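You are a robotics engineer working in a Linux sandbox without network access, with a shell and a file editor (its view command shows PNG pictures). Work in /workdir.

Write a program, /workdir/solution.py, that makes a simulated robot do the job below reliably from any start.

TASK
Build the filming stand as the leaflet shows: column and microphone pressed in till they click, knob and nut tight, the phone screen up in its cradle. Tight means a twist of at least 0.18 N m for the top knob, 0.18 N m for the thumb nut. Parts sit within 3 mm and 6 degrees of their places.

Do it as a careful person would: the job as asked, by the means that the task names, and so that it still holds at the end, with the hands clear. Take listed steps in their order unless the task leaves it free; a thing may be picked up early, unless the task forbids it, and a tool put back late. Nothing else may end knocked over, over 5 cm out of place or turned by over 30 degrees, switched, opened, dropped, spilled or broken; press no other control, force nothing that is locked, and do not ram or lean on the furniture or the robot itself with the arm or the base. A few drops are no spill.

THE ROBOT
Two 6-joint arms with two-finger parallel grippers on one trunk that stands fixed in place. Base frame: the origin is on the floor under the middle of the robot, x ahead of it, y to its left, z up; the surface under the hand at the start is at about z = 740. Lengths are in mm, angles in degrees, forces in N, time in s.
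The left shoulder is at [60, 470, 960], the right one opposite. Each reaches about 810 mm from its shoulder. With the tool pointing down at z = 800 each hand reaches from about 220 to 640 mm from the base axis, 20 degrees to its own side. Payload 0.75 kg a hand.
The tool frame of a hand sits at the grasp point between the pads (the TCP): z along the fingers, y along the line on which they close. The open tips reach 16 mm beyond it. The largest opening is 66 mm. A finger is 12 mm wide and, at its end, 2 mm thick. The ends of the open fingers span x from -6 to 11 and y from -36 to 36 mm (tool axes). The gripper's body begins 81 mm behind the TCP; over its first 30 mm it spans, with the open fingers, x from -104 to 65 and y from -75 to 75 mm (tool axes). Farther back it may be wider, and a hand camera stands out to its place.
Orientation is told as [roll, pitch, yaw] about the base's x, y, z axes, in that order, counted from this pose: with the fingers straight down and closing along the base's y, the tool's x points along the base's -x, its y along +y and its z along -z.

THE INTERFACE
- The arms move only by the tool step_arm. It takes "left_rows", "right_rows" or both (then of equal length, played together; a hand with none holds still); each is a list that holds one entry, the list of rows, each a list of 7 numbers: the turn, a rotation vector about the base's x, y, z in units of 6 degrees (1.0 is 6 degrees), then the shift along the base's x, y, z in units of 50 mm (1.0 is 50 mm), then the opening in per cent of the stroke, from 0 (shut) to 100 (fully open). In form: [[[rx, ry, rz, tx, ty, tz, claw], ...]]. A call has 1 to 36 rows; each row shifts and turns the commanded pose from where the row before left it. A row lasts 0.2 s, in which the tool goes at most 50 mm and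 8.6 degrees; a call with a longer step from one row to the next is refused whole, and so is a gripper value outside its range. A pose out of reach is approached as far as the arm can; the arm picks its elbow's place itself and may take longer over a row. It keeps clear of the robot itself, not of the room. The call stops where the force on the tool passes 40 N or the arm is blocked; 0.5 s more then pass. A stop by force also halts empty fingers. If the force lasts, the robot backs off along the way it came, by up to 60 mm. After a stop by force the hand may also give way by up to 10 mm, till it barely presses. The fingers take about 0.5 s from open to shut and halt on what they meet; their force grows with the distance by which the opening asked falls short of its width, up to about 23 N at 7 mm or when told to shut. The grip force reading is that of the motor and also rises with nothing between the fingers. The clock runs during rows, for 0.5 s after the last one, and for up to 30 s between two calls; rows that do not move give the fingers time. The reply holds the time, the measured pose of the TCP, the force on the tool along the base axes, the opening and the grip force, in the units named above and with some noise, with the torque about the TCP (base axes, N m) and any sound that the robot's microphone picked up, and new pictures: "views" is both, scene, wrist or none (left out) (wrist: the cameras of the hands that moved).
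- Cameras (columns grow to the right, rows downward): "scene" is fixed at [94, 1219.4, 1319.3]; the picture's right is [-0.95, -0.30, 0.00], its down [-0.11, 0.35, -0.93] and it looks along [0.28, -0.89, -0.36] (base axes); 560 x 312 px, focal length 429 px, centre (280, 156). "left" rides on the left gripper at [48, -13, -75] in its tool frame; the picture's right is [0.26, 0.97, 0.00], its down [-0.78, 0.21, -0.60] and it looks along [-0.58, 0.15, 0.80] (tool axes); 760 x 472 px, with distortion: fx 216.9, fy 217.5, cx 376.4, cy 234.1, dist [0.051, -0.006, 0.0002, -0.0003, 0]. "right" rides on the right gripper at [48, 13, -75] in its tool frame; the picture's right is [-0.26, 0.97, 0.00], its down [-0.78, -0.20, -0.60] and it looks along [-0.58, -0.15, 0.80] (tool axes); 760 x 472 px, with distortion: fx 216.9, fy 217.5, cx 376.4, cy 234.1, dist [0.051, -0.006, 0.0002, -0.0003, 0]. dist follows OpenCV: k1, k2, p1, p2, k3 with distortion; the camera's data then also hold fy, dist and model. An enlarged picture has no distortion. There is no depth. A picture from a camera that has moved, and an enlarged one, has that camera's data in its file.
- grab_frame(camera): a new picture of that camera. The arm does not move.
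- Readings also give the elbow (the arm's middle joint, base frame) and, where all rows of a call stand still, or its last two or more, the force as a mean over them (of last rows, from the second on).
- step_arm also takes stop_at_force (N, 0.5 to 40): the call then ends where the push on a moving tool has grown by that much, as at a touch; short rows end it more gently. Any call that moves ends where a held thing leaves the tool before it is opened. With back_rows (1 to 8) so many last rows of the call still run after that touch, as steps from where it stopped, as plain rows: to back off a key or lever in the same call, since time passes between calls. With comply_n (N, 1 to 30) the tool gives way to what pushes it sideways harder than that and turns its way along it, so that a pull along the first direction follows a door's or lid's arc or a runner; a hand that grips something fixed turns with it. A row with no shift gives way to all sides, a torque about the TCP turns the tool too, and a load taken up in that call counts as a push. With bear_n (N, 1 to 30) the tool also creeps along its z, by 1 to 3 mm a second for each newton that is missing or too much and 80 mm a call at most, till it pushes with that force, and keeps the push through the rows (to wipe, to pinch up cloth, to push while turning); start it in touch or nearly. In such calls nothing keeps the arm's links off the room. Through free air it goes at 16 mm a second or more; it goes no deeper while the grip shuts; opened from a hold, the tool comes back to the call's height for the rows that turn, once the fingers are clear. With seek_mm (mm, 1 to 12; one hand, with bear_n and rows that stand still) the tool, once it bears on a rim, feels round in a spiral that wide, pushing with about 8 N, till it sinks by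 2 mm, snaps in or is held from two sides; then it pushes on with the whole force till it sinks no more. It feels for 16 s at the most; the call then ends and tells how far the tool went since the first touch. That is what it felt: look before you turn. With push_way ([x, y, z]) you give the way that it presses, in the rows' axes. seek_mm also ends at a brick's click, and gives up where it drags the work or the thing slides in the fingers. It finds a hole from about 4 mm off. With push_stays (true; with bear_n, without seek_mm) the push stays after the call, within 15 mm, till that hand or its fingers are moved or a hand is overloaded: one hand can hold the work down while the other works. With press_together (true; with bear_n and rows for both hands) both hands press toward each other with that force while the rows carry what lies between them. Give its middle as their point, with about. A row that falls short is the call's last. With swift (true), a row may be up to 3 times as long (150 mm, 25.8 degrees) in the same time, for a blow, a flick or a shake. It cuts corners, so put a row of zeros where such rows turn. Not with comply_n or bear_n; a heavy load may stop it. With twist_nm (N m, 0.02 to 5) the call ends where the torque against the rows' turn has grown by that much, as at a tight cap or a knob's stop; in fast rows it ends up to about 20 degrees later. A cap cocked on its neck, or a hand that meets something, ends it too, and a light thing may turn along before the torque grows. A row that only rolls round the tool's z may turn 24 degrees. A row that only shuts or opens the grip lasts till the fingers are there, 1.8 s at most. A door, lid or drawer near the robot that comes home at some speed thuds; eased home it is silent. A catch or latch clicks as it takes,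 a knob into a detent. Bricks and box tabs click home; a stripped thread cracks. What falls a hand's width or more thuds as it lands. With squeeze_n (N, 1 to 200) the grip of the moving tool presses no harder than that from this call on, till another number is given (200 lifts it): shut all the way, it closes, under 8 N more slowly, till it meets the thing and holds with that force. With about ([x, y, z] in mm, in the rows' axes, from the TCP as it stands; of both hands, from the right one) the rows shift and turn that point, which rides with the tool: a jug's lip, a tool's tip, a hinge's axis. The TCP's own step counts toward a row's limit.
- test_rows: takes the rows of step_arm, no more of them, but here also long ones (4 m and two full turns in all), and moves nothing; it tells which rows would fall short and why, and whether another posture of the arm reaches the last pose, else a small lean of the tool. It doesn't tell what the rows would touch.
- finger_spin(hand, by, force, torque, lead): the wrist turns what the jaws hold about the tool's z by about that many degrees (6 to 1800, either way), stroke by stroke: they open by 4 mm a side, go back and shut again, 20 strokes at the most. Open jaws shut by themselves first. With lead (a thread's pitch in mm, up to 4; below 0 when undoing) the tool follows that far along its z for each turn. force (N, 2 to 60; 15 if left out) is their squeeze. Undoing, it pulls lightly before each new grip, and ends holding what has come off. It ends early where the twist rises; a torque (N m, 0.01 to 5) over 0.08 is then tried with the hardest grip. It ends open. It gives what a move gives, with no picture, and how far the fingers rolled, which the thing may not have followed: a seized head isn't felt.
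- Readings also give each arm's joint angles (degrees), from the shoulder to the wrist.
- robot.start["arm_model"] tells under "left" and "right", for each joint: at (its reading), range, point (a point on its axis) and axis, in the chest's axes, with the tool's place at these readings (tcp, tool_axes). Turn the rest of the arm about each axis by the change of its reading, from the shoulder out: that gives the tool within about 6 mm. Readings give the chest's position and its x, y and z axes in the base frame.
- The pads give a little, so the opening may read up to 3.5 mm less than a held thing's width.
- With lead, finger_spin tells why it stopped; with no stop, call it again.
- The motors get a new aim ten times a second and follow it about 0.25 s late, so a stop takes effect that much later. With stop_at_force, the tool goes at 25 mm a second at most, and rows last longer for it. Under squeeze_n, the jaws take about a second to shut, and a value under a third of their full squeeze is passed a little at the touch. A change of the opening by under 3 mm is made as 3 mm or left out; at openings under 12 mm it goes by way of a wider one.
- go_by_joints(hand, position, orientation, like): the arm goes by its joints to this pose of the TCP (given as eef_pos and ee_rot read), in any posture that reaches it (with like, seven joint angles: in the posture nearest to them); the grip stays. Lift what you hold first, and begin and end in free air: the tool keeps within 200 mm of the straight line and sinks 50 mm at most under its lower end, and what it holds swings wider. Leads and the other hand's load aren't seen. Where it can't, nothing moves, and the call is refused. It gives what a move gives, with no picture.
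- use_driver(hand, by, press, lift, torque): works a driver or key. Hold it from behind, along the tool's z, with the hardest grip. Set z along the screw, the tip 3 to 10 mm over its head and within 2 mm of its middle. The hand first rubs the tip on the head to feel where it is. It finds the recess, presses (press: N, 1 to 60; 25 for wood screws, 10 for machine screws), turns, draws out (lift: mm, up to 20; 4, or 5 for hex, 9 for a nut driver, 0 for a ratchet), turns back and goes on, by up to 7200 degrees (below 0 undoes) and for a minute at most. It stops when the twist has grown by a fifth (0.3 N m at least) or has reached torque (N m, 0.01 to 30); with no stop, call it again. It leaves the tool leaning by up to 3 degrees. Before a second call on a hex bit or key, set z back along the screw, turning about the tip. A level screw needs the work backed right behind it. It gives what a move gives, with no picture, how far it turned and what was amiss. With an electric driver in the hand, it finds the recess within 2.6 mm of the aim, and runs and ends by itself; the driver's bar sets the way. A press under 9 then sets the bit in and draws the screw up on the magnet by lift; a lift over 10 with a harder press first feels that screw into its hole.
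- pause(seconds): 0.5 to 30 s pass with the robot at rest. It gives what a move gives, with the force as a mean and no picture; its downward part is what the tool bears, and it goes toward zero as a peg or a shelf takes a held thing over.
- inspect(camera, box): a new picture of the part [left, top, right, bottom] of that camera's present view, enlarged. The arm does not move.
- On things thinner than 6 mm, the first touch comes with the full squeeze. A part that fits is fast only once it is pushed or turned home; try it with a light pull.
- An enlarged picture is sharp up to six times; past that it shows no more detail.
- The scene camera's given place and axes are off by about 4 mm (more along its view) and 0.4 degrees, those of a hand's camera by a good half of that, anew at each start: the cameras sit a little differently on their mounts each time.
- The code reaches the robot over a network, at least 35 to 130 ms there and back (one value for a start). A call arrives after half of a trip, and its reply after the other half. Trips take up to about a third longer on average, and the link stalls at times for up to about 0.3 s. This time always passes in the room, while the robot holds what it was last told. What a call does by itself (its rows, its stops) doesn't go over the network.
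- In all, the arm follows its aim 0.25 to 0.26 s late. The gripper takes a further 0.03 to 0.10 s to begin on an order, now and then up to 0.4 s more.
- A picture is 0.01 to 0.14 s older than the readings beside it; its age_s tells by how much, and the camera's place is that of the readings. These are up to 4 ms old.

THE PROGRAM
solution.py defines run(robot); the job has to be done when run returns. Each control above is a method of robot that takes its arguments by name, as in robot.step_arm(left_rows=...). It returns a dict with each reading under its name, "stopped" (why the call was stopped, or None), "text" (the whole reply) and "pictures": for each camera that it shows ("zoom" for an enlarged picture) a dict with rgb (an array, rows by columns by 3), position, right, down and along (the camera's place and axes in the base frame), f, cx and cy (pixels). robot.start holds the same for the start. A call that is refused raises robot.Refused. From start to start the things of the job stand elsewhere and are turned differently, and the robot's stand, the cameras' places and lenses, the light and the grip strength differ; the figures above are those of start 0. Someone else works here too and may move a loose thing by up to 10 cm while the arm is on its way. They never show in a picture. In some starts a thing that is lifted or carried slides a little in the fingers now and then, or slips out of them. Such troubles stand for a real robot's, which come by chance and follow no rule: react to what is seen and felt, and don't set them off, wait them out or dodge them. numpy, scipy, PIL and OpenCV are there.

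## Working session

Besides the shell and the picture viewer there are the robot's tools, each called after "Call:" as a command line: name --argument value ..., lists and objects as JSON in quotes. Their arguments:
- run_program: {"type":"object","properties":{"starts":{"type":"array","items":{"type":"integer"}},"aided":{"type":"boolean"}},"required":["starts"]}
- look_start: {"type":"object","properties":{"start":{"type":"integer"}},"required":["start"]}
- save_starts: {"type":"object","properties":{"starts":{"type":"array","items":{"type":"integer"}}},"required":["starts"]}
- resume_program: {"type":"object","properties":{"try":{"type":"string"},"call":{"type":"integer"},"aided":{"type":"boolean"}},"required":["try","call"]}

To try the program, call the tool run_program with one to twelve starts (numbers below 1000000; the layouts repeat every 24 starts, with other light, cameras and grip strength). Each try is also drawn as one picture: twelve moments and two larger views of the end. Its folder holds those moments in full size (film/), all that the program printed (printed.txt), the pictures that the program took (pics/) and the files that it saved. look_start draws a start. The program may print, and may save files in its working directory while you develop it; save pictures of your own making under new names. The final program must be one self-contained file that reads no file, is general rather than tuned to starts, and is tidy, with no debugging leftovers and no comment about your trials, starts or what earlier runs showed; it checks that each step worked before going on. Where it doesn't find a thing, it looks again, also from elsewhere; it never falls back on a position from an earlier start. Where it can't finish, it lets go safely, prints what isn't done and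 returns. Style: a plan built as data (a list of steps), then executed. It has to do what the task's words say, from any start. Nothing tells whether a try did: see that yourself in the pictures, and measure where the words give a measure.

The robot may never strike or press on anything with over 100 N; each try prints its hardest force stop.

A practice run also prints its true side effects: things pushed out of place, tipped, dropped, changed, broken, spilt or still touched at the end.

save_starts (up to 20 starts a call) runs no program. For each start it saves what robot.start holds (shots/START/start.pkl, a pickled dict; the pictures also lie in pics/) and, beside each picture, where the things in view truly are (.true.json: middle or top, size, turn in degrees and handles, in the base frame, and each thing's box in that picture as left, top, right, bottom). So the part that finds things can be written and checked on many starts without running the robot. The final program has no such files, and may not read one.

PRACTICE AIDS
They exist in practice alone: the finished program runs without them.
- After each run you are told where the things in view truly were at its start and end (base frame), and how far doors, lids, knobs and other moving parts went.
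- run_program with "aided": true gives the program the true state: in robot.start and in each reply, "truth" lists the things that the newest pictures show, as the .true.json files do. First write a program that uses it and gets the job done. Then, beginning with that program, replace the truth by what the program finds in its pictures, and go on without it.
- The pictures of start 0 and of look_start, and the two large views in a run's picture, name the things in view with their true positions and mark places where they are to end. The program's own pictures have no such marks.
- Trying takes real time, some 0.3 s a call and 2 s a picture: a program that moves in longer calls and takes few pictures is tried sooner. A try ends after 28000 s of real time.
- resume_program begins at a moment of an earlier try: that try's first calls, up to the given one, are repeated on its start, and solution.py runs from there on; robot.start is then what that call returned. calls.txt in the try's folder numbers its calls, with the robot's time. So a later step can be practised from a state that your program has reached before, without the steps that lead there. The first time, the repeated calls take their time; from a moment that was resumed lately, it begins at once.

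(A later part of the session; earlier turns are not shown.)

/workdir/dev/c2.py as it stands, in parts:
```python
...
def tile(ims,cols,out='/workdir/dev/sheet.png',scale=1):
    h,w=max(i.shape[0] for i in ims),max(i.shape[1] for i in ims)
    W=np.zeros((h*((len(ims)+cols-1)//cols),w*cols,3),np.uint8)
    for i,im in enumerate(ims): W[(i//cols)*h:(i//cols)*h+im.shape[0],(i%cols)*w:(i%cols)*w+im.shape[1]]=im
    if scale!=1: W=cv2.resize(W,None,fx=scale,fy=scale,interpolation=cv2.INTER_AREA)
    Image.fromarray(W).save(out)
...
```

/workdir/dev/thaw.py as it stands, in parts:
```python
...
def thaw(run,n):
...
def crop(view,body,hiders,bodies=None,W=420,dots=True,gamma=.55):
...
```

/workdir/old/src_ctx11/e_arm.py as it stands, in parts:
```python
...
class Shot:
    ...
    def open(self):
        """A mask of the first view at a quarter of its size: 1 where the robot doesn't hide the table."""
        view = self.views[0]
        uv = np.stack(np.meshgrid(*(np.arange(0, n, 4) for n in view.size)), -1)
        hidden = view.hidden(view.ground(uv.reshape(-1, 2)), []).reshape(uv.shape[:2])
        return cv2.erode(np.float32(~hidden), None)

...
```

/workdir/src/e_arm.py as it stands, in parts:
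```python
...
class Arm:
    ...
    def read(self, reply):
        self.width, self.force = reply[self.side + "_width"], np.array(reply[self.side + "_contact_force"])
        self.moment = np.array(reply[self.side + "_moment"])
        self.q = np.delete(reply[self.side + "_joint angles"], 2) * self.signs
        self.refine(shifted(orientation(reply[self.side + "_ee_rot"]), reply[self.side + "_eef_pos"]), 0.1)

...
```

View /workdir/dev/sheet.png

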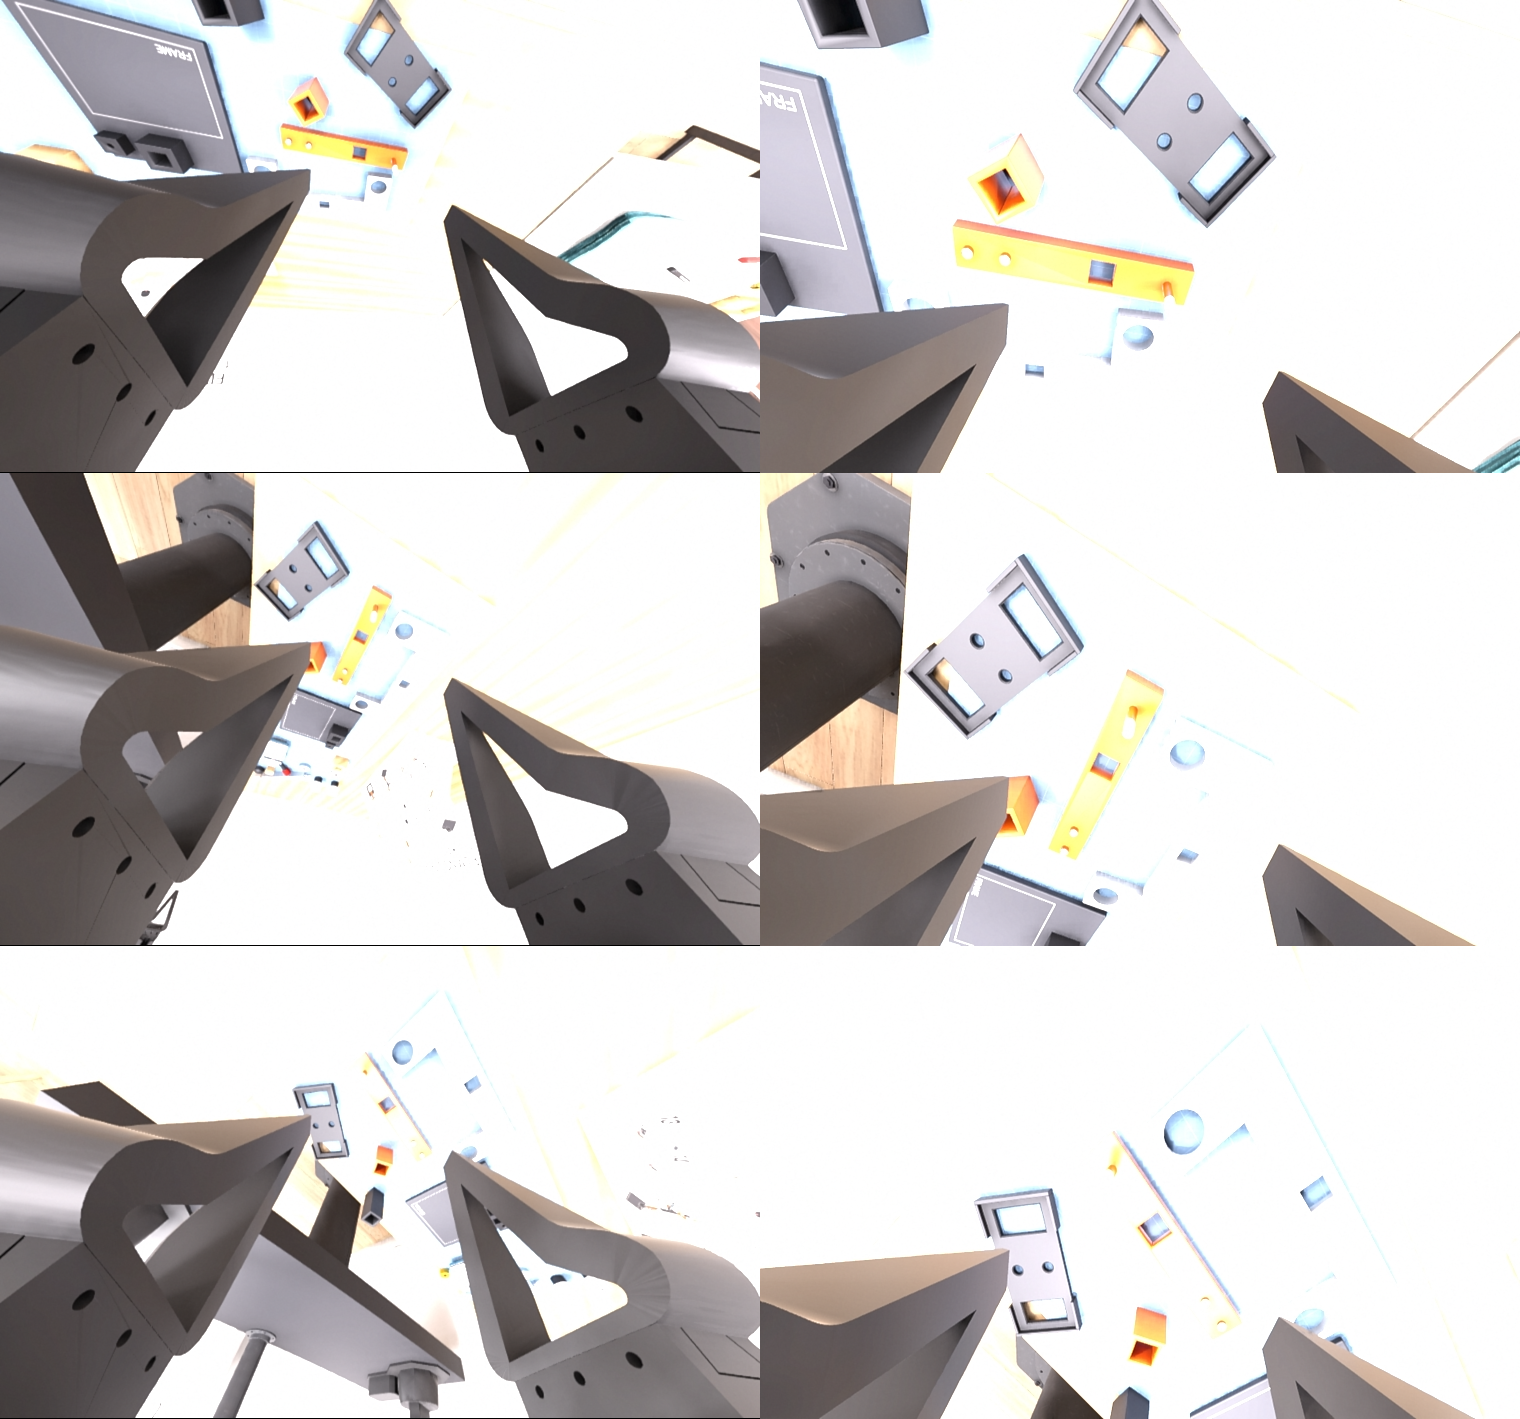

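```bash
cd /workdir && cat lg.sh; ./lg.sh 045_start500008 | awk '/STATE 18/,0' | cut -c1-220 | head -90; ls runs/045_start500008/film
```

```text
#!/bin/bash
# usage: lg.sh RUN_startS [from call] [to call] [exclude regex]
grep -v "stock_up\|^  File\|^    \S\|^     *[~^]\|Traceback" /workdir/runs/$1/log.txt | awk -v a=${2:-0} -v b=${3:-99999} '$1+0>=a && $1+0<=b' | grep -Ev "${4:-zzzz}" | tr -s ' ' | sed 's/\[ /[/g; s/ \]/]/g' | cut -c1-${W:-190}
1263 2279 STATE 18 real 5682
1263 2279 choose ===== phone [-90. -200. 12.] r5^ az74 c0 | r5^ az91 c18 [0. 0. 6.] True
1265 2286 fit117 look_at x1 phone 0.81/299 | phone[0. 1.3 0.1 0.9 0.7 0.2]
1269 2291 grip 0 55.20
1271 2293 fit118 look_at_load x1 phone 0.73/240 | phone[-0.1 -0.1 0.7 -0.7 -0.3 0.1]
1274 2304 fit119 look_at_load x1 phone 0.77/253 | phone[0.2 -0.1 -0.1 0.7 0.4 0.3]
1277 2310 fit120 study phone 0.85/416 column 0.82/28 short 0.83/10 yoke 0.72/69 long s 0.98/133 boom 0.95/279 washer 0.89/86 knob 0.81/201 lamp 0.75/3 lamp 0.86/42 weight 0.84/109 weight 0.8
1280 2313 fit121 study phone 0.84/422 column 0.78/29 short 0.85/11 yoke 0.72/80 long s 0.96/132 boom 0.92/268 washer 0.80/78 knob 0.81/145 lamp 0.50/6 lamp 0.82/40 weight 0.94/110 weight 0.8
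1281 2315 try [1.09 -0.67 -1.52] [-0.03 -0.2 0.65 -0.25 -0.62 0.2] [-1. -1. -1. 1. 1. -1.] [49. 39. 45. 5. 90. 136.]
1282 2317 try [-0.2 0.81 0.28] [-0.04 -0.18 0.3 0.28 -0.4 -0.09] [-1. -1. -1. 1. 1. -1.] [49. 39. 45. 5. 90. 136.]
1283 2318 try [0.17 0.33 1.18] [0.1 -0.04 -0.16 -0.23 0.03 -0.01] [-1. -1. -1. 1. 1. -1.] [49. 39. 45. 5. 90. 136.]
1284 2320 enter 0 None sank 2.84 [-0.09 1.75 4.06 0.41 -0.24 0.03]
1285 2321 slide 6.00 -1.94 [0.15 2.11 3.75 0.61 -0.42 0.1]
1286 2323 slide 5.00 -1.25 [-1.3 1.66 4.05 0.49 -0.17 -0.06]
1287 2326 slide 5.00 -0.95 [-1. 2.47 3.94 0.52 -0.55 0.08]
1289 2328 grip 66.00 66.00
1293 2331 fit122 study column 0.82/28 short 0.83/10 yoke 0.81/142 long s 0.98/122 boom 0.92/273 washer 0.91/80 knob 0.60/102 lamp 0.74/17 lamp 0.83/96 weight 0.83/121 weight 0.84/87 nut 0.75
1295 2331 fit123 gauge x1 phone 0.74/489 | 
1295 2331 GAUGE phone [0.03 1.17 1.85 0.03 -0.7 -0.41]
1295 2331 STATE 19
1301 2346 real 5760.52 cpu 240.93
00_0s.png
01_87s.png
02_129s.png
03_271s.png
04_376s.png
05_575s.png
06_798s.png
07_1150s.png
08_1345s.png
09_1672s.png
10_1957s.png
11_2346s.png
```

View /workdir/runs/045_start500008/film.png

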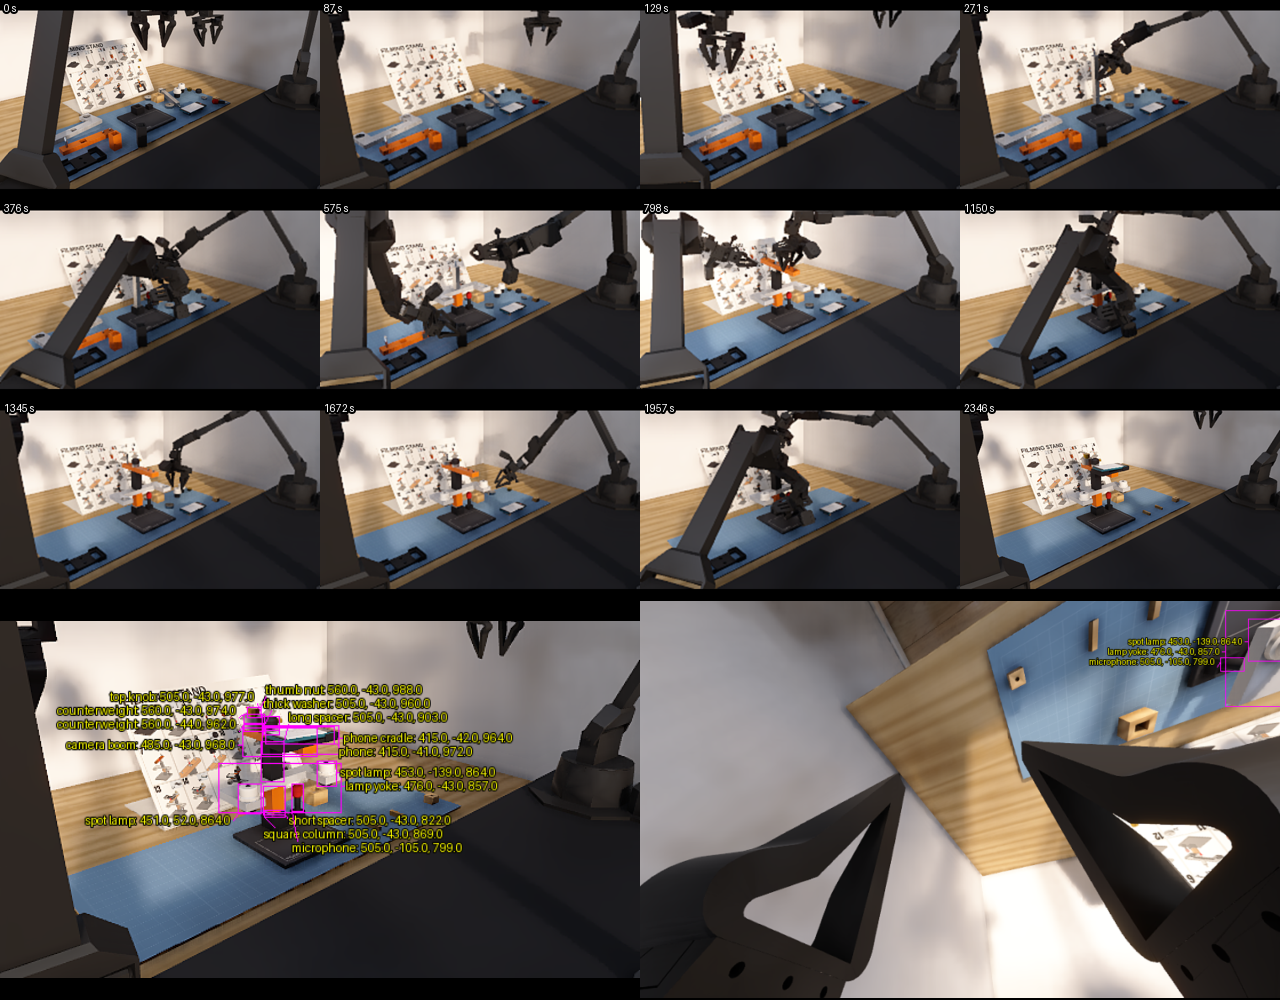

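```bash
cd /workdir && grep -h "GAUGE phone" runs/03[678]_*/log.txt runs/045_*/log.txt | tr -s ' ' | cut -c1-100; cat src/k_fitting.py
```

```text
1308 2399 GAUGE phone [ 0.73 0.18 -0.09 -0.12 -0.79 0.04]
1444 2622 GAUGE phone [ 0.04 -0.49 0.03 0.05 -0.89 0.17]
1191 2279 GAUGE phone [ 0.49 -0.38 0.11 -0.13 -1.01 -0.06]
1038 1852 GAUGE phone [-0.13 0.36 0.15 0.06 -0.87 -0.4 ]
1530 2968 GAUGE phone [-0.67 -1.19 0.09 -0.16 -0.54 0.12]
1283 2373 GAUGE phone [ 0.4 0.03 -0.26 -0.06 -0.46 0.11]
1140 2034 GAUGE phone [ 0.24 -0.17 0.06 0.04 -0.9 0.06]
1277 2369 GAUGE phone [-0.32 -0.66 0.06 -0.05 -0.82 -0.04]
1288 2282 GAUGE phone [ 0.27 -0.79 -0.01 -0.06 -0.94 0.11]
1107 2126 GAUGE phone [-0.11 0.77 0.29 -0.21 -1.08 -0.64]
1255 2386 GAUGE phone [ 0.5 -0. 0.08 -0.05 -0.94 -0.03]
1333 2600 GAUGE phone [ 0.39 0.08 0.23 0.1 -1.12 0.13]
1159 2159 GAUGE phone [-0.38 0.59 0.12 0.09 -0.83 0.09]
1267 2217 GAUGE phone [ 0.32 0.05 0.1 -0.13 -1.01 -0.07]
1305 2449 GAUGE phone [ 0.39 -0.58 0.02 -0.06 -0.76 -0.02]
1318 2410 GAUGE phone [ 0.04 0.6 0.09 -0.12 -0.98 -0.02]
1149 2116 GAUGE phone [ 0.26 0.16 -0.24 -0.11 -0.34 0.07]
1233 2385 GAUGE phone [ 0.21 0.12 0.01 0.15 -0.74 0.11]
1174 2158 GAUGE phone [ 0.45 0.39 0.2 0.1 -1.04 0.03]
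1255 2412 GAUGE phone [ 0.36 0.1 -0.15 -0.02 -0.49 0.31]
1326 2531 GAUGE phone [ 0.49 0.72 -0.31 -0.18 -0.12 -0.06]
1398 2652 GAUGE phone [ 0.09 -0.18 0.13 0.05 -0.93 -0.12]
1300 2410 GAUGE phone [ 0.09 -0.83 0.04 -0.07 -1.06 0.09]
1263 2347 GAUGE phone [ 0.37 0.09 0.13 0.07 -1.05 -0.04]
1300 2544 GAUGE phone [ 0.69 0.69 -0.3 -0.31 -0.35 0.1 ]
1291 2333 GAUGE phone [ 0.28 -1.18 0.03 0.01 -0.97 0.16]
1298 2418 GAUGE phone [ 0.89 -0.16 -0.03 -0.07 -1.1 0.14]
1194 2248 GAUGE phone [ 0.26 0.28 0.03 -0.01 -0.83 -0.08]
1149 2046 GAUGE phone [ 0.07 -0.01 -0.12 0.12 0.16 0.28]
1295 2331 GAUGE phone [ 0.03 1.17 1.85 0.03 -0.7 -0.41]
1112 2092 GAUGE phone [ 0.39 0.39 0.26 0.1 -1.21 -0.05]
1146 2138 GAUGE phone [-0.36 -0.85 -0.18 -0.03 -0.38 -0.15]
1235 2249 GAUGE phone [-0.6 -0.31 0.07 -0.07 -0.64 -0.08]
1823 3348 GAUGE phone [-0.56 -0.64 0.23 0.17 -0.97 0.29]
1052 1896 GAUGE phone [-0.47 -0.01 0.13 -0.02 -0.8 -0.04]
1204 2256 GAUGE phone [-0.2 0.38 -0.02 -0.16 -0.96 -0.08]
1243 2234 GAUGE phone [ 0.71 0.31 0.11 -0.04 -1.08 -0. ]
1076 1946 GAUGE phone [-0. 0.23 -0.04 -0.06 -0.59 -0.07]
# ---------------------------------------------------------------------------
# Bringing a held part into its seat
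# ---------------------------------------------------------------------------
class Fitting:
    """A held part over its seat. Heights count from the seat; offsets and leans are in the host's axes."""

    def __init__(self, scout, step, host, hold):
        self.scout, self.step, self.host, self.hold = scout, step, host, hold
        self.arm, self.part, self.watchers = hold.arm, hold.arm.held, [hold.arm]
        self.seat = pose(step.seat)

    def tool_at(self, height, offset=0 * Z, lean=0 * Z):
        return self.host.world @ nudged(self.seat, np.append(height * Z + offset, lean)) @ inv(self.part.T)

    @property
    def miss(self):
        return gap(self.seat, inv(self.host.world) @ self.part.world)

    @property
    def height(self):
        return self.miss[2]

    @property
    def mouth(self):
        return apply(self.host.world @ self.seat, (self.step.gate + self.step.clear) / 2 * Z)

    def post_watcher(self):
        """Brings the other arm's camera to where it sees the seat from the side."""
        room, arm, hold = self.scout.room, self.arm, self.hold
        points = self.mouth + np.vstack([circle(self.step.span / 3, z, n=6) for z in (2, 12)])
        sight = unit(self.mouth - (self.tool_at(self.step.clear + 5) @ arm.camera.T)[:3, 3])
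        q = room.vantage(arm.other, points, [body for body in room.standing if body is not self.host],
                         arm.movers(hold.postures, hold.opening), sight)
        if q is not None:
            with suppress(Blocked):
                if np.abs(q - arm.other.q).max() > 0.5:
                    room.travel(arm.other, q)
                self.watchers = room.arms

    def check(self, radii=(3, 1.5, 0.8)):
        """Measures the part, which may have slid in the fingers, and the stand afresh; both must show."""
        study = partial(self.scout.study, self.watchers, self.host, self.mouth, self.step.span, radii)
        merits = study()
        if merits[self.part] < GOOD_FIT and self.scout.look_at_load(self.arm):
            merits = study()
        if min(merits.pop(self.part), max(merits.values())) < FAIR_FIT:
            raise Trouble(f"the {self.step.part} doesn't show clearly over its seat")

    def move(self, *stations):
        """Goes in touch through these stations (height, offset, lean), a millimetre or two a row."""
        tools = [self.arm.hand.T] + [self.tool_at(*station) for station in stations]
        self.arm.trace(np.vstack([between(a, b, 4) for a, b in zip(tools, tools[1:])]), 2, free=False)

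    def bearings(self):
        """The ways in which the part may lean, the easiest first."""
        room, step = self.scout.room, self.step
        ways = spin(2, step.bearings)[:, :3, 0]
        q = self.arm.joints(np.array([self.tool_at(step.gate, 0 * Z, LEAN * np.cross(Z, way)) for way in ways]))
        space = clearance(self.arm.movers(np.nan_to_num(q), self.arm.width), room.obstacles(), 10)
        costs = np.minimum(strain(q), 30) + crowding(space, 0, 10, 20) + np.where(leeway(q) > -2, 0, np.inf)
        return [ways[i] for i in np.argsort(costs) if np.isfinite(costs[i])]

    def drop_in(self, offset):
        gate = self.step.gate
        self.arm.settle(self.tool_at(gate + 1.5 + 2.2 * (self.step.clear > gate), offset), 0.8, 3)
        self.move((gate - 6, offset))

    def lean_in(self, way):
        """Leans the part so that its low side dips past the rim, draws that side to the wall and rights the part."""
        gate, girth, lean = self.step.gate, self.step.girth, LEAN * np.cross(Z, way)
        draw, dip = np.sign(girth) * way, abs(girth) * np.radians(LEAN)
        slack = np.clip(abs(girth) / 3, 1.1, 2.5)
        self.arm.glide(self.tool_at(gate + 8, 0 * Z, lean), 4)
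        self.arm.settle(self.tool_at(gate + dip + 1.5, -slack * draw, lean), 0.9, 3)
        self.move((gate - 3, -slack * draw, lean))
        note("dipped", self.miss, gate)
        self.move((gate - 3, 3 * draw, lean))
        note("drawn", self.miss)
        self.move((gate - 4, 2.5 * draw), (gate - 7, 0 * Z))

    def rock(self, level, reach, lean, twist=0.0):
        """Bears down toward a height while going round in a small circle, leaning outward and twisting to and fro."""
        stations = [(level, reach * way, lean * np.cross(Z, way) + (-1) ** i * twist * Z)
                    for i, way in enumerate(circle(1, 0, n=4))]
        self.move(*stations, (level,))

    def enter(self):
        """Gets the part past its gate, now straight and now leaning, and rocks it where it all but goes in."""
        step, arm = self.step, self.arm
        ways = self.bearings()
        for attempt in range(9):
            if attempt:
                arm.glide(self.tool_at(step.gate + 6), 4, free=False)
                self.check()
            with suppress(Blocked):
                if ways and (attempt % 3 != 0 if step.chamfered else attempt % 3 != 2):
                    way = ways.pop(0)
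                    self.lean_in(way)
                    ways.append(way)
                else:
                    way = None
                    self.drop_in(0.25 * np.sqrt(attempt) * spin(2, 137.5 * attempt)[:3, 0])
                note("enter", attempt, way, "sank", step.gate - self.height, self.miss)
                if -2.2 <= self.height - step.gate < 1.5:
                    self.rock(step.gate - 6, 1.3, 0.8, 1.5)
                    note("enter", attempt, "rock", "sank", step.gate - self.height, self.miss)
            if self.height < step.gate - 2.2:
                return
        raise Trouble(f"the {step.part} doesn't go in")

    def slide(self):
        """Lowers the part to where it is let go, rocking it where it sticks."""
        end, stride, stalls = self.hold.drop + self.step.proud, 6.0, 0
        while self.height > end + 1 and stalls <= self.step.rocks:
            start = self.height
            level = max(start - stride, end - 3)
            if stride < 6:
                self.rock(level, 0.7, 0.6 + stalls / 5)
            else:
                self.arm.glide(self.tool_at(level), 5, free=False)
            note("slide", stride, level, self.miss)
            stuck = start - self.height < (start - level) / 2
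            stride, stalls = (5.0, stalls + 1) if stuck else (min(2 * stride, 18), stalls)

    def run(self):
        """Returns how far over its seat the part will stay when it is let go."""
        step, arm = self.step, self.arm
        self.post_watcher()
        self.check((5, 3, 1.5, 0.8))
        arm.glide(self.tool_at(step.clear + 6), 5)
        self.check()
        if step.clear > step.gate:
            arm.glide(self.tool_at(step.gate + 6), 5)
        self.enter()
        self.slide()
        height = max(self.height, 0)
        if step.twist:
            arm.stroke(self.host.world @ self.seat, self.tool_at(height - 1), step.twist, self.hold.opening)
        return min(height, step.proud)
```

```bash
cd /workdir && cat src/m_plan.py; sed -n '/def gauge/,/^    def [a-z_]*(self.*):$/p' src/j_scout.py | head -5; sed -n '140,260p' src/j_scout.py
```

```text
# ---------------------------------------------------------------------------
# The plan
# ---------------------------------------------------------------------------
LEAN = 7.0
CORNERS, ALL_ROUND, SIDES = (45, 135, 225, 315), tuple(range(0, 360, 45)), (90, 270)


@dataclass(frozen=True)
class Step:
    """An action with a part: to fit it (to bring it to its seat, a place in its host's frame), press or tighten it.

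    clear, gate: coming down, it is free till so many mm over its seat, and is guided from so many on;
    girth: half the width of the peg that it puts in (below 0: of the hole that it puts over a peg);
    bearings: the ways in which it may lean to get in, which is tried first unless the mouth is chamfered;
    drop: from so high it may be let fall; rocks: so often it is rocked free where it sticks;
    proud: so far over its seat it stays till it is pressed or screwed home; twist: the turn that starts its thread;
    span: how far around the seat the cameras look;
    lead: it is pressed home so many degrees turned within its play, which screwing on it turns back;
    torque: the least twist (N m) that counts as tight."""
    action: str
    part: str
    host: str = ""
    seat: tuple = ()
    gate: float = 0.0
    clear: float = 0.0
    girth: float = 0.0
    bearings: tuple = ALL_ROUND
    chamfered: bool = True
    drop: float = 0.0
    proud: float = 0.0
    rocks: int = 2
    twist: float = 0.0
    span: float = 42.0
    lead: float = 0.0
    torque: float = 0.0


PLAN = [
    Step("fit", "column", "base", (*COLUMN_AT, 14), 27.6, 27.6, 14, CORNERS, False, proud=2.5),
    Step("press", "column", lead=1.6),
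    Step("fit", "microphone", "base", (*MIC_AT, 15.8), 13.8, 13.8, 3, chamfered=False, proud=2.5),
    Step("press", "microphone"),
    Step("fit", "short spacer", "column", (0, 0, 33.8), 159.4, 184, -14, CORNERS, drop=45),
    Step("fit", "yoke", "column", (0, 0, 88.8), 104.4, 129, -14, CORNERS, rocks=8),
    Step("fit", "long spacer", "column", (0, 0, 104.8), 88.4, 113, -14, CORNERS, drop=35),
    Step("fit", "boom", "column", (0, 0, 179.8), 13.4, 38, -14, CORNERS, rocks=5),
    Step("fit", "washer", "column", (0, 0, 195.8), 21.9, 21.9, -4, drop=9),
    Step("fit", "knob", "column", (0, 0, 204.8), 12.9, 12.9, -4, proud=9, twist=20),
    Step("tighten", "knob", torque=0.18),
    Step("fit", "lamp", "yoke", (LAMP_HOLE[0], -LAMP_HOLE[1], -8), 23.7, 23.7, 14.5, chamfered=False),
    Step("fit", "lamp", "yoke", (*LAMP_HOLE, -8), 23.7, 23.7, 14.5, chamfered=False),
    Step("fit", "weight", "boom", (BOOM_STUD, 0, 15.8), 40.2, 40.2, -4, drop=27),
    Step("fit", "weight", "boom", (BOOM_STUD, 0, 27.8), 28.2, 28.2, -4, drop=15),
    Step("fit", "nut", "boom", (BOOM_STUD, 0, 39.8), 16.2, 16.2, -4, proud=13, twist=20),
    Step("tighten", "nut", torque=0.18),
    Step("fit", "cradle", "boom", (CRADLE_AT, 0, 15.8), 5.7, 5.7, -4, SIDES, span=70),
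    Step("fit", "phone", "cradle", (0, 0, 7.4), 6.9, 6.9, 25, (0, 180), span=70),
]


def run(robot):
    builder, left = Builder(robot), list(PLAN)
    try:
        builder.scout.survey()
        while left:
            builder.carry_out(left[0])
            left.pop(0)
    except Trouble as trouble:
        print(f"Giving up: {trouble}. Not done:", ", ".join(f"{step.action} {step.part}" for step in left))
    builder.retire()
    def gauge(self, step, part, arms):
        """Measures how a part that was let go lies to its seat, first by these arms' cameras, then from elsewhere.

        Returns the step from the seat to the part, or None if the part isn't there."""
        room, seat = self.room, pose(step.seat)

    def look_at_load(self, arm):
        """Measures how a part lies in the fingers, where it may have slid or swung; returns whether it was found."""
        part = arm.held
        view = arm.picture(apply(part.world, part.shape.hull * 1.15))
        slides = [(0, 0, 0), *(circle(7, 0, n=6)[:, [0, 2, 1]]), *(circle(14, 0, n=8)[:, [0, 2, 1]])]
        slips = [(slide, 0) for slide in slides]
        slips += [(0, angle * side) for angle in range(10, 91, 10) for side in (-1, 1)]
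        starts = [pose(PINCH + slide, spin(1, angle)) @ pose(-PINCH) @ part.T for slide, angle in slips]
        starts[1:1] = part.T @ spin(2, [-15, 15, -30, 30] if KINDS[part.name][1] == 90 else [])
        return self.match([view], part, GRIP_DOUBT, starts)

    def study(self, arms, host, mouth, span, radii=(3, 1.5, 0.8)):
        """Measures, by the cameras of these arms, how the built and the held parts lie around the mouth."""
        room, base = self.room, self.room.built[0]
        held = [arm.held for arm in arms if arm.held]
        points = mouth + span * np.vstack([circle(1, -0.5, n=8), circle(1, 1, n=8)])
        views = [arm.picture(points) for arm in arms] + [arm.picture() for arm in arms if len(arms) == 1]
        near = [body for body in room.built
                if body.shape.distance(apply(inv(body.world), mouth[None]), 200)[0] < 2 * span]
        free = {base: BASE_DOUBT, **{arm.hand: HAND_DOUBT for arm in arms}, **{part: GRIP_DOUBT for part in held}}
        free.update({body: SEAT_DOUBT for body in host.chain() + near if body is not base})
        scores = fit(views, held + near, free, room.things, radii, self.seats)
        for arm in arms:
            arm.keep_trim()
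        return {body: merit_of(score) for body, score in scores.items()}

    def gauge(self, step, part, arms):
        """Measures how a part that was let go lies to its seat, first by these arms' cameras, then from elsewhere.

        Returns the step from the seat to the part, or None if the part isn't there."""
        room, seat = self.room, pose(step.seat)
        for arm in [None] * bool(arms) + room.arms:
            if arm:
                hiders = [body for body in room.standing if body is not part]
                shown = apply(part.world, part.shape.skin[part.shape.skin[:, 2] > part.shape.middle[2]])
                q, arms = room.vantage(arm, shown[thinned(len(shown), 30)], hiders), [arm]
                if q is None:
                    continue
                room.travel(arm, q)
            part.T = self.seats[part]
            merits = self.study(arms, part, apply(part.world, part.shape.middle), step.span, (5, 3, 1.5, 0.8))
            if merits[part] > GOOD_FIT:
                return gap(seat, part.T)
            heights = np.arange(0, step.clear + 4, 4)
            points = apply(part.parent.world @ shifted(seat, np.outer(heights, Z)), part.shape.hull).reshape(-1, 3)
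            starts = [part.T, *shifted(seat, np.outer(heights, Z))]
            if self.match([arm.picture(points) for arm in arms], part, (2, 2, 3, 4, 4, 4), starts):
                return gap(seat, part.T)
        return None
```

```bash
cd /workdir && cat src/l_builder.py
```

```text
# ---------------------------------------------------------------------------
# Handling parts
# ---------------------------------------------------------------------------
class Hands:
    def __init__(self, room, scout):
        self.room, self.scout, self.latest = room, scout, None

    @property
    def holder(self):
        return next((arm for arm in self.room.arms if arm.held), None)

    def approach(self, hold, goal):
        """Takes the tool of a hold to a pose, with the other arm out of its way."""
        arm, q, self.latest = hold.arm, hold.arm.joints(goal), hold
        postures = np.vstack([hold.postures, np.linspace(arm.q, np.nan_to_num(q), 6)])
        room = clearance(arm.movers(postures, Arm.STROKE, arm.load), arm.other.bodies, 40)
        if room.min() > 25 or arm.other.hold:
            with suppress(Blocked):
                return self.room.travel(arm, q, hold.opening)
        if not arm.other.hold:
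            self.scout.park(arm.other)
        self.room.travel(arm, q, hold.opening)

    def sight(self, arm, part, hold):
        """Measures afresh where a part lies that the open hand is near."""
        if part in self.room.built:
            merits = self.scout.study([arm], part, apply(part.world @ hold.grasp, PINCH), 45, (5, 3, 1.5, 0.8))
            found = merits[part] > FAIR_FIT
        else:
            found = self.scout.look_at(arm, part)
        if not found:
            raise Trouble(f"the {part.name} is not where it was")

    def reach_for(self, part, hold):
        """Brings the open fingers round a part; returns False if it proves to lie the other way round."""
        arm = hold.arm
        self.approach(hold, shifted(part.world @ hold.grasp, BACK_OFF * hold.way))
        self.sight(arm, part, hold)
        if part.world[:3, 2] @ hold.part.T[:3, 2] < 0:
            return False
        goal, arm.hold = part.world @ hold.grasp, hold
        for distance, pace in ((22, 10), (8, 6), (0, 4)):
            arm.glide(shifted(goal, distance * hold.way), pace)
        if norm(apply(arm.hand.T, PINCH) - apply(goal, PINCH)) > 1.4 and norm(arm.settle(goal, 1.2, 3, hold.way)) > 4:
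            raise Trouble(f"the fingers don't get round the {part.name}")
        return True

    def shut(self, arm):
        arm.grip(0)
        if not arm.hold.narrowest - 4 < arm.width < arm.hold.width + 4:
            raise Trouble(f"the {arm.hold.part.name} is not between the fingers")

    def withdraw(self, arm):
        """Lets go and draws the hand back."""
        hold, part = arm.hold, arm.held
        arm.relax()
        if part:
            part.attach(None)
            arm.held = None
            arm.lag.reload()
        arm.grip(hold.opening)
        arm.glide(shifted(arm.hand.T, BACK_OFF * hold.way), 8)
        arm.relax()
        arm.hold = None

    def pick(self, part, hold):
        """Lifts a part that the open fingers are round."""
        arm = hold.arm
        seen = apply(inv(arm.hand.T) @ part.world, hold.grasp[:3, 3])
        self.shut(arm)
        part.parent, part.T, arm.held = arm.hand, shifted(inv(hold.grasp), seen * (1, 0, 1)), part
        arm.lag.reload()
        arm.glide(shifted(arm.hand.T, hold.height * Z), 8)
        arm.hold = None

    def sits_right(self, hold):
        """Whether the held part lies in the fingers as the hold has it, so that the hold is within reach."""
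        arm, part = hold.arm, hold.arm.held
        if arm.width < hold.narrowest - 5 or not self.scout.look_at_load(arm):
            raise Trouble(f"the {part.name} has slipped")
        slip = part.T @ hold.grasp
        ends = arm.joints(shifted(hold.part.T @ inv(part.T), np.outer((hold.drop, hold.height), Z)))
        return norm(apply(slip, PINCH) - PINCH) < 4.5 and norm(turn_of(slip)) < 8 and leeway(ends).min() > -3

    def carry(self, part, first, last):
        """Brings a part over its next place; returns False if it lies otherwise than the holds have it."""
        picked = not first.arm.held
        if picked:
            if not self.reach_for(part, first):
                return False
            self.pick(part, first)
        part.T = part.T @ first.grasp @ inv(last.grasp)
        if picked and not self.sits_right(last):
            return False
        self.approach(last, shifted(last.part.T @ inv(part.T), last.height * Z))
        return self.sits_right(last)

    def set_down(self, hold):
        arm, part = hold.arm, hold.arm.held
        goal, arm.hold = hold.part.T @ inv(part.T), hold
        arm.glide(shifted(goal, 8 * Z), 8)
        arm.glide(shifted(goal, -3 * Z), 3, free=False)
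        self.withdraw(arm)
        part.T = hold.part.T
        if not self.scout.look_at(arm, part):
            raise Trouble(f"the {part.name} didn't stay where it was set down")

    def put_away(self, arm):
        """Sets down what an arm holds, wherever there is room."""
        part = arm.held
        if part is None:
            return
        holds = best_detour(part, [Held(arm)], [], self.room, self.room, True)[1]
        if holds is None:
            raise Trouble(f"there is no room to set the {part.name} down")
        first, last = holds
        part.T = part.T @ first.grasp @ inv(last.grasp)
        self.approach(last, shifted(last.part.T @ inv(part.T), LIFT * Z))
        self.set_down(last)

    def secure(self, arm):
        """Sets down what an arm holds unless it is seen to be held firmly."""
        self.room.check_load(arm)
        if arm.held and not (self.scout.look_at_load(arm) and Held(arm).is_firm):
            self.put_away(arm)

    def touch(self, part, hold):
        """Lays the hand on a built part, ready to press; returns the tool's pose."""
        self.reach_for(part, hold)
        self.shut(hold.arm)
        if hold.width == 0:
            hold.arm.glide(shifted(hold.arm.hand.T, -6 * Z), 2, free=False)
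        return hold.arm.hand.T

    def back_out(self, arm):
        """Frees an arm from whatever it was at, keeping what it still holds."""
        self.room.check_load(arm)
        if arm.held and arm.hold:
            arm.glide(shifted(arm.hand.T, self.room.lift_for(arm.held, 0) * Z), 4, free=False)
        elif arm.hold:
            self.withdraw(arm)
        arm.hold = None
        arm.sync()


class Screwing:
    """A part on its thread, with the open fingers round it."""
    SHORT_STROKES = (22, 30, 14)

    def __init__(self, hands, seat, part, hold, twist):
        self.hands, self.seat, self.part, self.hold, self.twist = hands, seat, part, hold, twist
        self.height, self.unwatched, self.aside = gap(seat, part.T)[2], 0.0, None
        self.origin = self.place_by_readings()

    def place_by_readings(self):
        return tool_pose(self.hold.arm.joints(self.part.world @ self.hold.grasp))[:2, 3]

    def stroke(self, angle):
        part, hold = self.part, self.hold
        return hold.arm.stroke(part.world, part.world @ hold.grasp, min(angle, self.twist), hold.opening)

    def sight(self):
        part, hold = self.part, self.hold
        self.hands.sight(hold.arm, part, hold)
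        note("drift", self.place_by_readings() - self.origin)
        if not norm(self.place_by_readings() - self.origin) < 9:
            raise Trouble(f"the stand gives way as the {part.name} is turned")
        hold.arm.glide(part.world @ hold.grasp, 4)
        self.height, self.unwatched, self.aside = gap(self.seat, part.T)[2], 0.0, None

    def turn(self, angle):
        """One stroke with the hardest grip; returns its torque. After two turns, or a stroke that pulls the hand
        aside unlike the one before, the part is looked at afresh."""
        self.hands.shut(self.hold.arm)
        before, (torque, self.aside) = self.aside, self.stroke(angle)
        self.height, self.unwatched = self.height - PITCH * angle / 360, self.unwatched + angle
        self.part.T = self.hands.scout.seats[self.part] = shifted(self.seat, max(self.height, 0) * Z)
        if self.unwatched > 720 or (before is not None and norm(self.aside - before) > 3.5):
            self.sight()
        return torque

    def run_down(self):
        """Turns the part in long strokes till it is all but down."""
        torques = []
        while self.height > 0.8 and (len(torques) < 3 or torques[-1] < np.median(torques) + 0.12):
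            if len(torques) * self.twist / 360 * PITCH > 20:
                raise Trouble(f"the {self.part.name} doesn't go down its thread")
            torques.append(self.turn(self.twist))
            note("screw", self.height, torques[-1] - np.median(torques))

    def pull_tight(self, least):
        """Turns on in short strokes till three have met well over the least twist. The longer the part holds against
        the fingers, the less over it need be. The joints' friction, measured with open fingers, is left out."""
        self.sight()
        friction, twists = np.median([self.stroke(angle)[0] for angle in self.SHORT_STROKES]), np.zeros(0)
        while len(twists) < 90 and (twists > 0.1).sum() < 30:
            twists = np.append(twists, self.turn(self.SHORT_STROKES[len(twists) % 3]) - friction)
            note("screw", self.height, twists[-1], "short")
            if (twists > least + max(0.08 - 0.004 * (twists > 0.1).sum(), 0)).sum() >= 3:
                return
        raise Trouble(f"the {self.part.name} doesn't get tight")


# ---------------------------------------------------------------------------
# Carrying out the steps
# ---------------------------------------------------------------------------
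class Builder:
    TWISTS = (75, 50, 32, 20)

    def __init__(self, robot):
        arms = []
        for side in ("right", "left"):
            Arm(robot, side, arms)
        self.room = Room(arms)
        self.scout = Scout(robot, self.room)
        self.hands = Hands(self.room, self.scout)
        self.placed, self.watchers, self.foreseen, self.clicks = {}, arms, False, 0

    def carry_out(self, step):
        """Does a step; after any trouble it looks round afresh and tries again, another way."""
        self.room.shunned = []
        for attempt in range(8):
            try:
                if attempt:
                    self.recover()
                return getattr(self, step.action)(step)
            except (Trouble, ValueError) as trouble:
                print(f"Trouble in '{step.action} {step.part}': {trouble}")
        raise Trouble(f"'{step.action} {step.part}' failed again and again")

    def with_each_arm(self, action):
        for arm in sorted(self.room.arms, key=lambda arm: -arm.hand.place[2]):
            with suppress(Trouble):
                action(arm)

    def recover(self):
        """Frees the hands, sets down a part that they hold badly, and finds all things afresh."""
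        hands = self.hands
        self.room.shunned += [hands.latest] * bool(hands.latest)
        hands.latest, self.foreseen, self.watchers = None, False, []
        self.with_each_arm(hands.back_out)
        self.with_each_arm(hands.secure)
        self.with_each_arm(self.scout.park)
        self.scout.take_stock()
        if hands.holder:
            hands.secure(hands.holder)

    def retire(self):
        """Leaves the hands empty and clear of the work."""
        for action in (self.hands.back_out, self.hands.put_away, self.hands.back_out, self.scout.park):
            self.with_each_arm(action)

    # Fitting

    def seats(self, room, step, part, arms, grasps=None, headroom=20):
        return [Holds(room, arm, part, room.seat(step)[1], step.clear + headroom, drop, step.twist, grasps)
                for arm in arms for drop in {0, step.drop}]

    def picks(self, room, part, manner="square"):
        return [Holds(room, arm, part, part.world, room.lift_for(part), grasps=grasps_of(part.name, manner))
                for arm in room.arms]

    def foresee(self, steps):
        """Sets aside the parts that the stand will hem in before their turn comes."""
        room, then = self.room, copy(self.room)
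        then.things, then.built = list(room.things), list(room.built)
        for step in steps:
            if step.action != "fit" or step in self.placed:
                continue
            for part in then.loose(step.part)[:1]:
                if norm(part.place - room.built[0].place) < 240:
                    before, after = (min(best_carry(p)[0] for p in self.picks(r, part)) for r in (room, then))
                    if after > max(before + 40, 70):
                        holds = best_detour(part, self.picks(room, part), self.seats(then, step, part, room.arms),
                                            room, then)[1]
                        note("ASIDE", part.name, before, after, holds and holds[1].part.place)
                        if holds:
                            if self.hands.carry(part, *holds):
                                self.hands.set_down(holds[1])
                            else:
                                self.hands.put_away(holds[0].arm)
                then.things.remove(part)
            then.built.append(Body(step.part, SHAPES[step.part], then.seat(step)[1]))
            then.things.append(then.built[-1])
        self.foreseen = True

    def legs(self, step, part, at_a_pinch):
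        """Ways for a part's next leg: each a cost, two holds and whether it ends in the seat.

        At a pinch it comes lower over its seat, goes a longer way round or, if square, is fetched by its corners."""
        room, holder, headroom = self.room, self.hands.holder, 10 if at_a_pinch else 20
        picks = [Held(holder)] if holder else self.picks(room, part)
        seats = self.seats(room, step, part, room.arms, None, headroom)
        direct = self.seats(room, step, part, [holder], picks[0].grasps, headroom) if holder else seats
        options = [(*best_carry(a, b), True) for a in picks for b in direct if a.arm is b.arm]
        if holder and not picks[0].is_firm:
            options = [(cost + 300, *rest) for cost, *rest in options]
        least = min(option[0] for option in options)
        if least > 130:
            if at_a_pinch and not holder and KINDS[part.name][1] == 90:
                picks += self.picks(room, part, "askew")
            cost, holds = best_detour(part, picks, seats, room, room, least == np.inf)
            if at_a_pinch and least == cost == np.inf:
                cost, holds = long_detour(part, picks, seats, room)
            options.append((cost + 40, holds, False))
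        return options

    def choose(self, step):
        """The part for a step, the two holds of its next leg and whether that leg ends in its seat."""
        holder = self.hands.holder
        parts = [holder.held] if holder else self.room.loose(step.part)
        if not parts:
            raise Trouble(f"the {step.part} is nowhere to be seen")
        for at_a_pinch in (False, True):
            options = [(*leg, part) for part in parts for leg in self.legs(step, part, at_a_pinch)]
            _, holds, final, part = min(options, key=lambda option: option[0])
            if holds:
                return part, holds, final
        raise Trouble(f"no hand can bring the {step.part} to its place")

    def bring(self, step):
        """Takes the step's part one leg of its way: into its seat, or to where a better grip can be had."""
        hands, room = self.hands, self.room
        part, (first, last), final = self.choose(step)
        if not hands.carry(part, first, last):
            return
        if not final:
            return hands.set_down(last)
        fitting = Fitting(self.scout, step, room.seat(step)[0], last)
        last.arm.hold, self.clicks = last, sum(arm.clicks for arm in room.arms)
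        height = fitting.run()
        hands.withdraw(last.arm)
        self.lodge(step, part, height, fitting.watchers)

    def lodge(self, step, part, height, watchers):
        """Notes that a part has been left so high over its seat, and which arms' cameras look at it."""
        part.parent, part.T = self.room.seat(step)[0], shifted(pose(step.seat), height * Z)
        self.placed[step], self.scout.seats[part], self.watchers = part, part.T, watchers
        self.room.built.append(part)

    def is_seated(self, step):
        """Checks the part that was let go in a step. If it doesn't sit right, it counts as loose again."""
        part = self.placed[step]
        miss = self.scout.gauge(step, part, self.watchers)
        note("GAUGE", step.part, miss)
        there = miss is not None and miss[2] > -3.5
        if there and norm(miss[:2]) < 2.2 and miss[2] < step.proud + 2 and np.abs(miss[3:5]).max() < 4:
            self.scout.seats[part] = shifted(pose(step.seat), miss[2] * Z * (step.proud > 0))
            return True
        self.room.built.remove(self.placed.pop(step))
        part.attach(None)
        if not there:
            self.room.things.remove(part)
            raise Trouble(f"the {step.part} is not in its seat")
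        return False

    def has_fallen_in(self, step):
        """Whether a part that is missing has dropped from the fingers into its seat."""
        due = sum(later.action == "fit" and later.part == step.part for later in PLAN[PLAN.index(step):])
        if step not in self.placed and len(self.room.loose(step.part)) < due:
            self.room.things.append(Body(step.part, SHAPES[step.part]))
            self.lodge(step, self.room.things[-1], step.proud, [])
            with suppress(Trouble):
                return self.is_seated(step)
        return False

    def fit(self, step):
        hands = self.hands
        if hands.holder and hands.holder.held.name != step.part:
            hands.put_away(hands.holder)
        if not hands.holder and self.has_fallen_in(step):
            return
        if not self.foreseen and not hands.holder:
            self.foresee(PLAN[PLAN.index(step):])
        for _ in range(9):
            if step not in self.placed:
                self.bring(step)
            if step in self.placed and self.is_seated(step):
                return
        raise Trouble(f"the {step.part} doesn't get to its seat")

    # Pressing and tightening

    def fitted(self, step):
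        """The step before this one and the part that was fitted in it, which is checked afresh after a trouble."""
        fitting = PLAN[PLAN.index(step) - 1]
        if not self.watchers:
            self.fit(fitting)
        return fitting, self.placed[fitting]

    def press(self, step):
        """Presses a part down, harder and harder, till it clicks."""
        room, (fitting, part) = self.room, self.fitted(step)

        def clicked():
            return sum(arm.clicks for arm in room.arms) > self.clicks

        if not clicked():
            grasps = grasps_of(part.name, "pressing")
            options = [Holds(room, arm, part, part.world, 0, grasps=grasps) for arm in room.arms]
            holds = min(map(best_carry, options), key=lambda option: option[0])[1]
            if holds is None:
                raise Trouble(f"no hand can press the {part.name}")
            arm, start = holds[0].arm, self.hands.touch(part, holds[0])
            if step.lead:
                arm.glide(part.world @ spin(2, 2 * step.lead - yaw_of(part.T)) @ holds[0].grasp, 2, free=False)
                start = arm.hand.T
            for force in range(4, 32, 3):
                sunk = arm.bear_down(start, force)
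                note("press", force, sunk, arm.force, arm.width)
                if clicked() or sunk > 10 or norm(arm.force) > 32:
                    break
            self.hands.withdraw(arm)
        if not clicked():
            raise Trouble(f"the {part.name} didn't click")
        part.T = self.scout.seats[part] = pose(fitting.seat, spin(2, step.lead))

    def choose_turn(self, part, seat, height):
        """A hold for turning a part, the angle of its strokes, and a hold by which the other hand steadies the base."""
        room, base, found = self.room, self.room.built[0], {}
        options = [(arm, twist) for arm in room.arms for twist in self.TWISTS]

        def surcharge(i):
            arm, twist = options[i]
            cost, turns = best_carry(Holds(room, arm, part, seat, height, twist=twist, margin=5))
            if turns is None:
                return np.inf
            swept = [Body("arm", shape, T) for shape, poses in arm.movers(turns[0].postures[::2], turns[0].opening)
                     for T in poses]
            more, braces = best_carry(Holds(room, arm.other, base, base.world, 25, keep_off=swept,
                                            grasps=grasps_of("base", "pressing")))
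            found[i] = turns[0], twist, braces and braces[0]
            return cost + more

        i = cheapest([3000 / twist for _, twist in options], surcharge, 40)
        if i is None:
            raise Trouble(f"no hand can turn the {part.name}")
        return found[i]

    def tighten(self, step):
        """Screws a part down while the other hand holds the base down."""
        room, hands, (fitting, part) = self.room, self.hands, self.fitted(step)
        hold, twist, brace = self.choose_turn(part, room.seat(fitting)[1], max(part.T[2, 3] - fitting.seat[2], 0))
        note("TURN", desc(hold), twist, desc(brace), apply(brace.grasp, PINCH), part.T[2, 3] - fitting.seat[2])
        start = hands.touch(room.built[0], brace)
        for force in (7, 14, 21):
            brace.arm.bear_down(start, force)
        hands.reach_for(part, hold)
        screwing = Screwing(hands, pose(fitting.seat), part, hold, twist)
        screwing.run_down()
        screwing.pull_tight(step.torque)
        hands.withdraw(hold.arm)
        hands.withdraw(brace.arm)
        miss = self.scout.gauge(fitting, part, [hold.arm])
        note("GAUGE", miss)
        if miss is None or miss[2] > 2:
            raise Trouble(f"the {part.name} is not down on its seat")
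        self.with_each_arm(self.scout.park)
```

```bash
cd /workdir && sed -n '/^def cradle_shape/,/^def [a-z_]*(/p;/^def phone_shape/,/^def [a-z_]*(/p' src/b_parts.py; ls runs/045_start500008/fits | tail -8; cat > dev/x60.py <<'E'
exec(open('/workdir/dev/thaw.py').read())
run='045_start500008'; ims=[]
for n in (121,122,123):
    d=thaw(run,n); ph=[b for b in d['bodies'] if b.name=='phone'][0]
    for v in d['views'][:2]: ims.append(crop(v,ph,d['hiders'],W=520,dots=False,gamma=.6))
tile(ims,3)
E
python3 dev/x60.py
```

```text
def cradle_shape():
    shape = Shape().solid(rect(-28.7, 28.7, -60, 60, 0) + rect(-28.7, 28.7, -60, 60, 7.8))
    wall = [(-31.5, 31), (-31.5, 62.4), (31.5, 62.4), (31.5, 31), (28.8, 31), (28.8, 59.8), (-28.8, 59.8), (-28.8, 31)]
    for side in (-1, 1):
        for z in (0.1, 7.8):
            shape.line((side * 28.7, -31, z), (side * 28.7, 31, z))
        shape.ring(4.2, 7.8, side * 14).loop(rect(-20, 20, side * 31, side * 52.5, 7.8))
        shape.loop([(x, side * y, 14.7) for x, y in wall])
        for x, y in wall[:4]:
            shape.line((x, side * y, 0), (x, side * y, 14.7))
        for (x0, y0), (x1, y1) in zip(wall[:3], wall[1:4]):
            shape.line((x0, side * y0, 0.1), (x1, side * y1, 0.1))
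        for x0, x1, y0 in ((-31.5, -28.8, 31), (28.8, 31.5, 31), (-31.5, 31.5, 59.8)):
            shape.solid(rect(x0, x1, side * y0, side * 62.4, 0) + rect(x0, x1, side * y0, side * 62.4, 14.7))
    return shape


def phone_shape():
def phone_shape():
    shape = Shape().box(-27.6, 27.6, -58.5, 58.5, 0.6, 8.4).ring(4.2, 8.7, 0, -49.5)
    return shape.line((-26, -40.2, 8.7), (26, -40.2, 8.7)).line((-26, 52.7, 8.7), (26, 52.7, 8.7))


def leaflet_shape():
120.jpg
120.pkl
121.jpg
121.pkl
122.jpg
122.pkl
123.jpg
123.pkl
```

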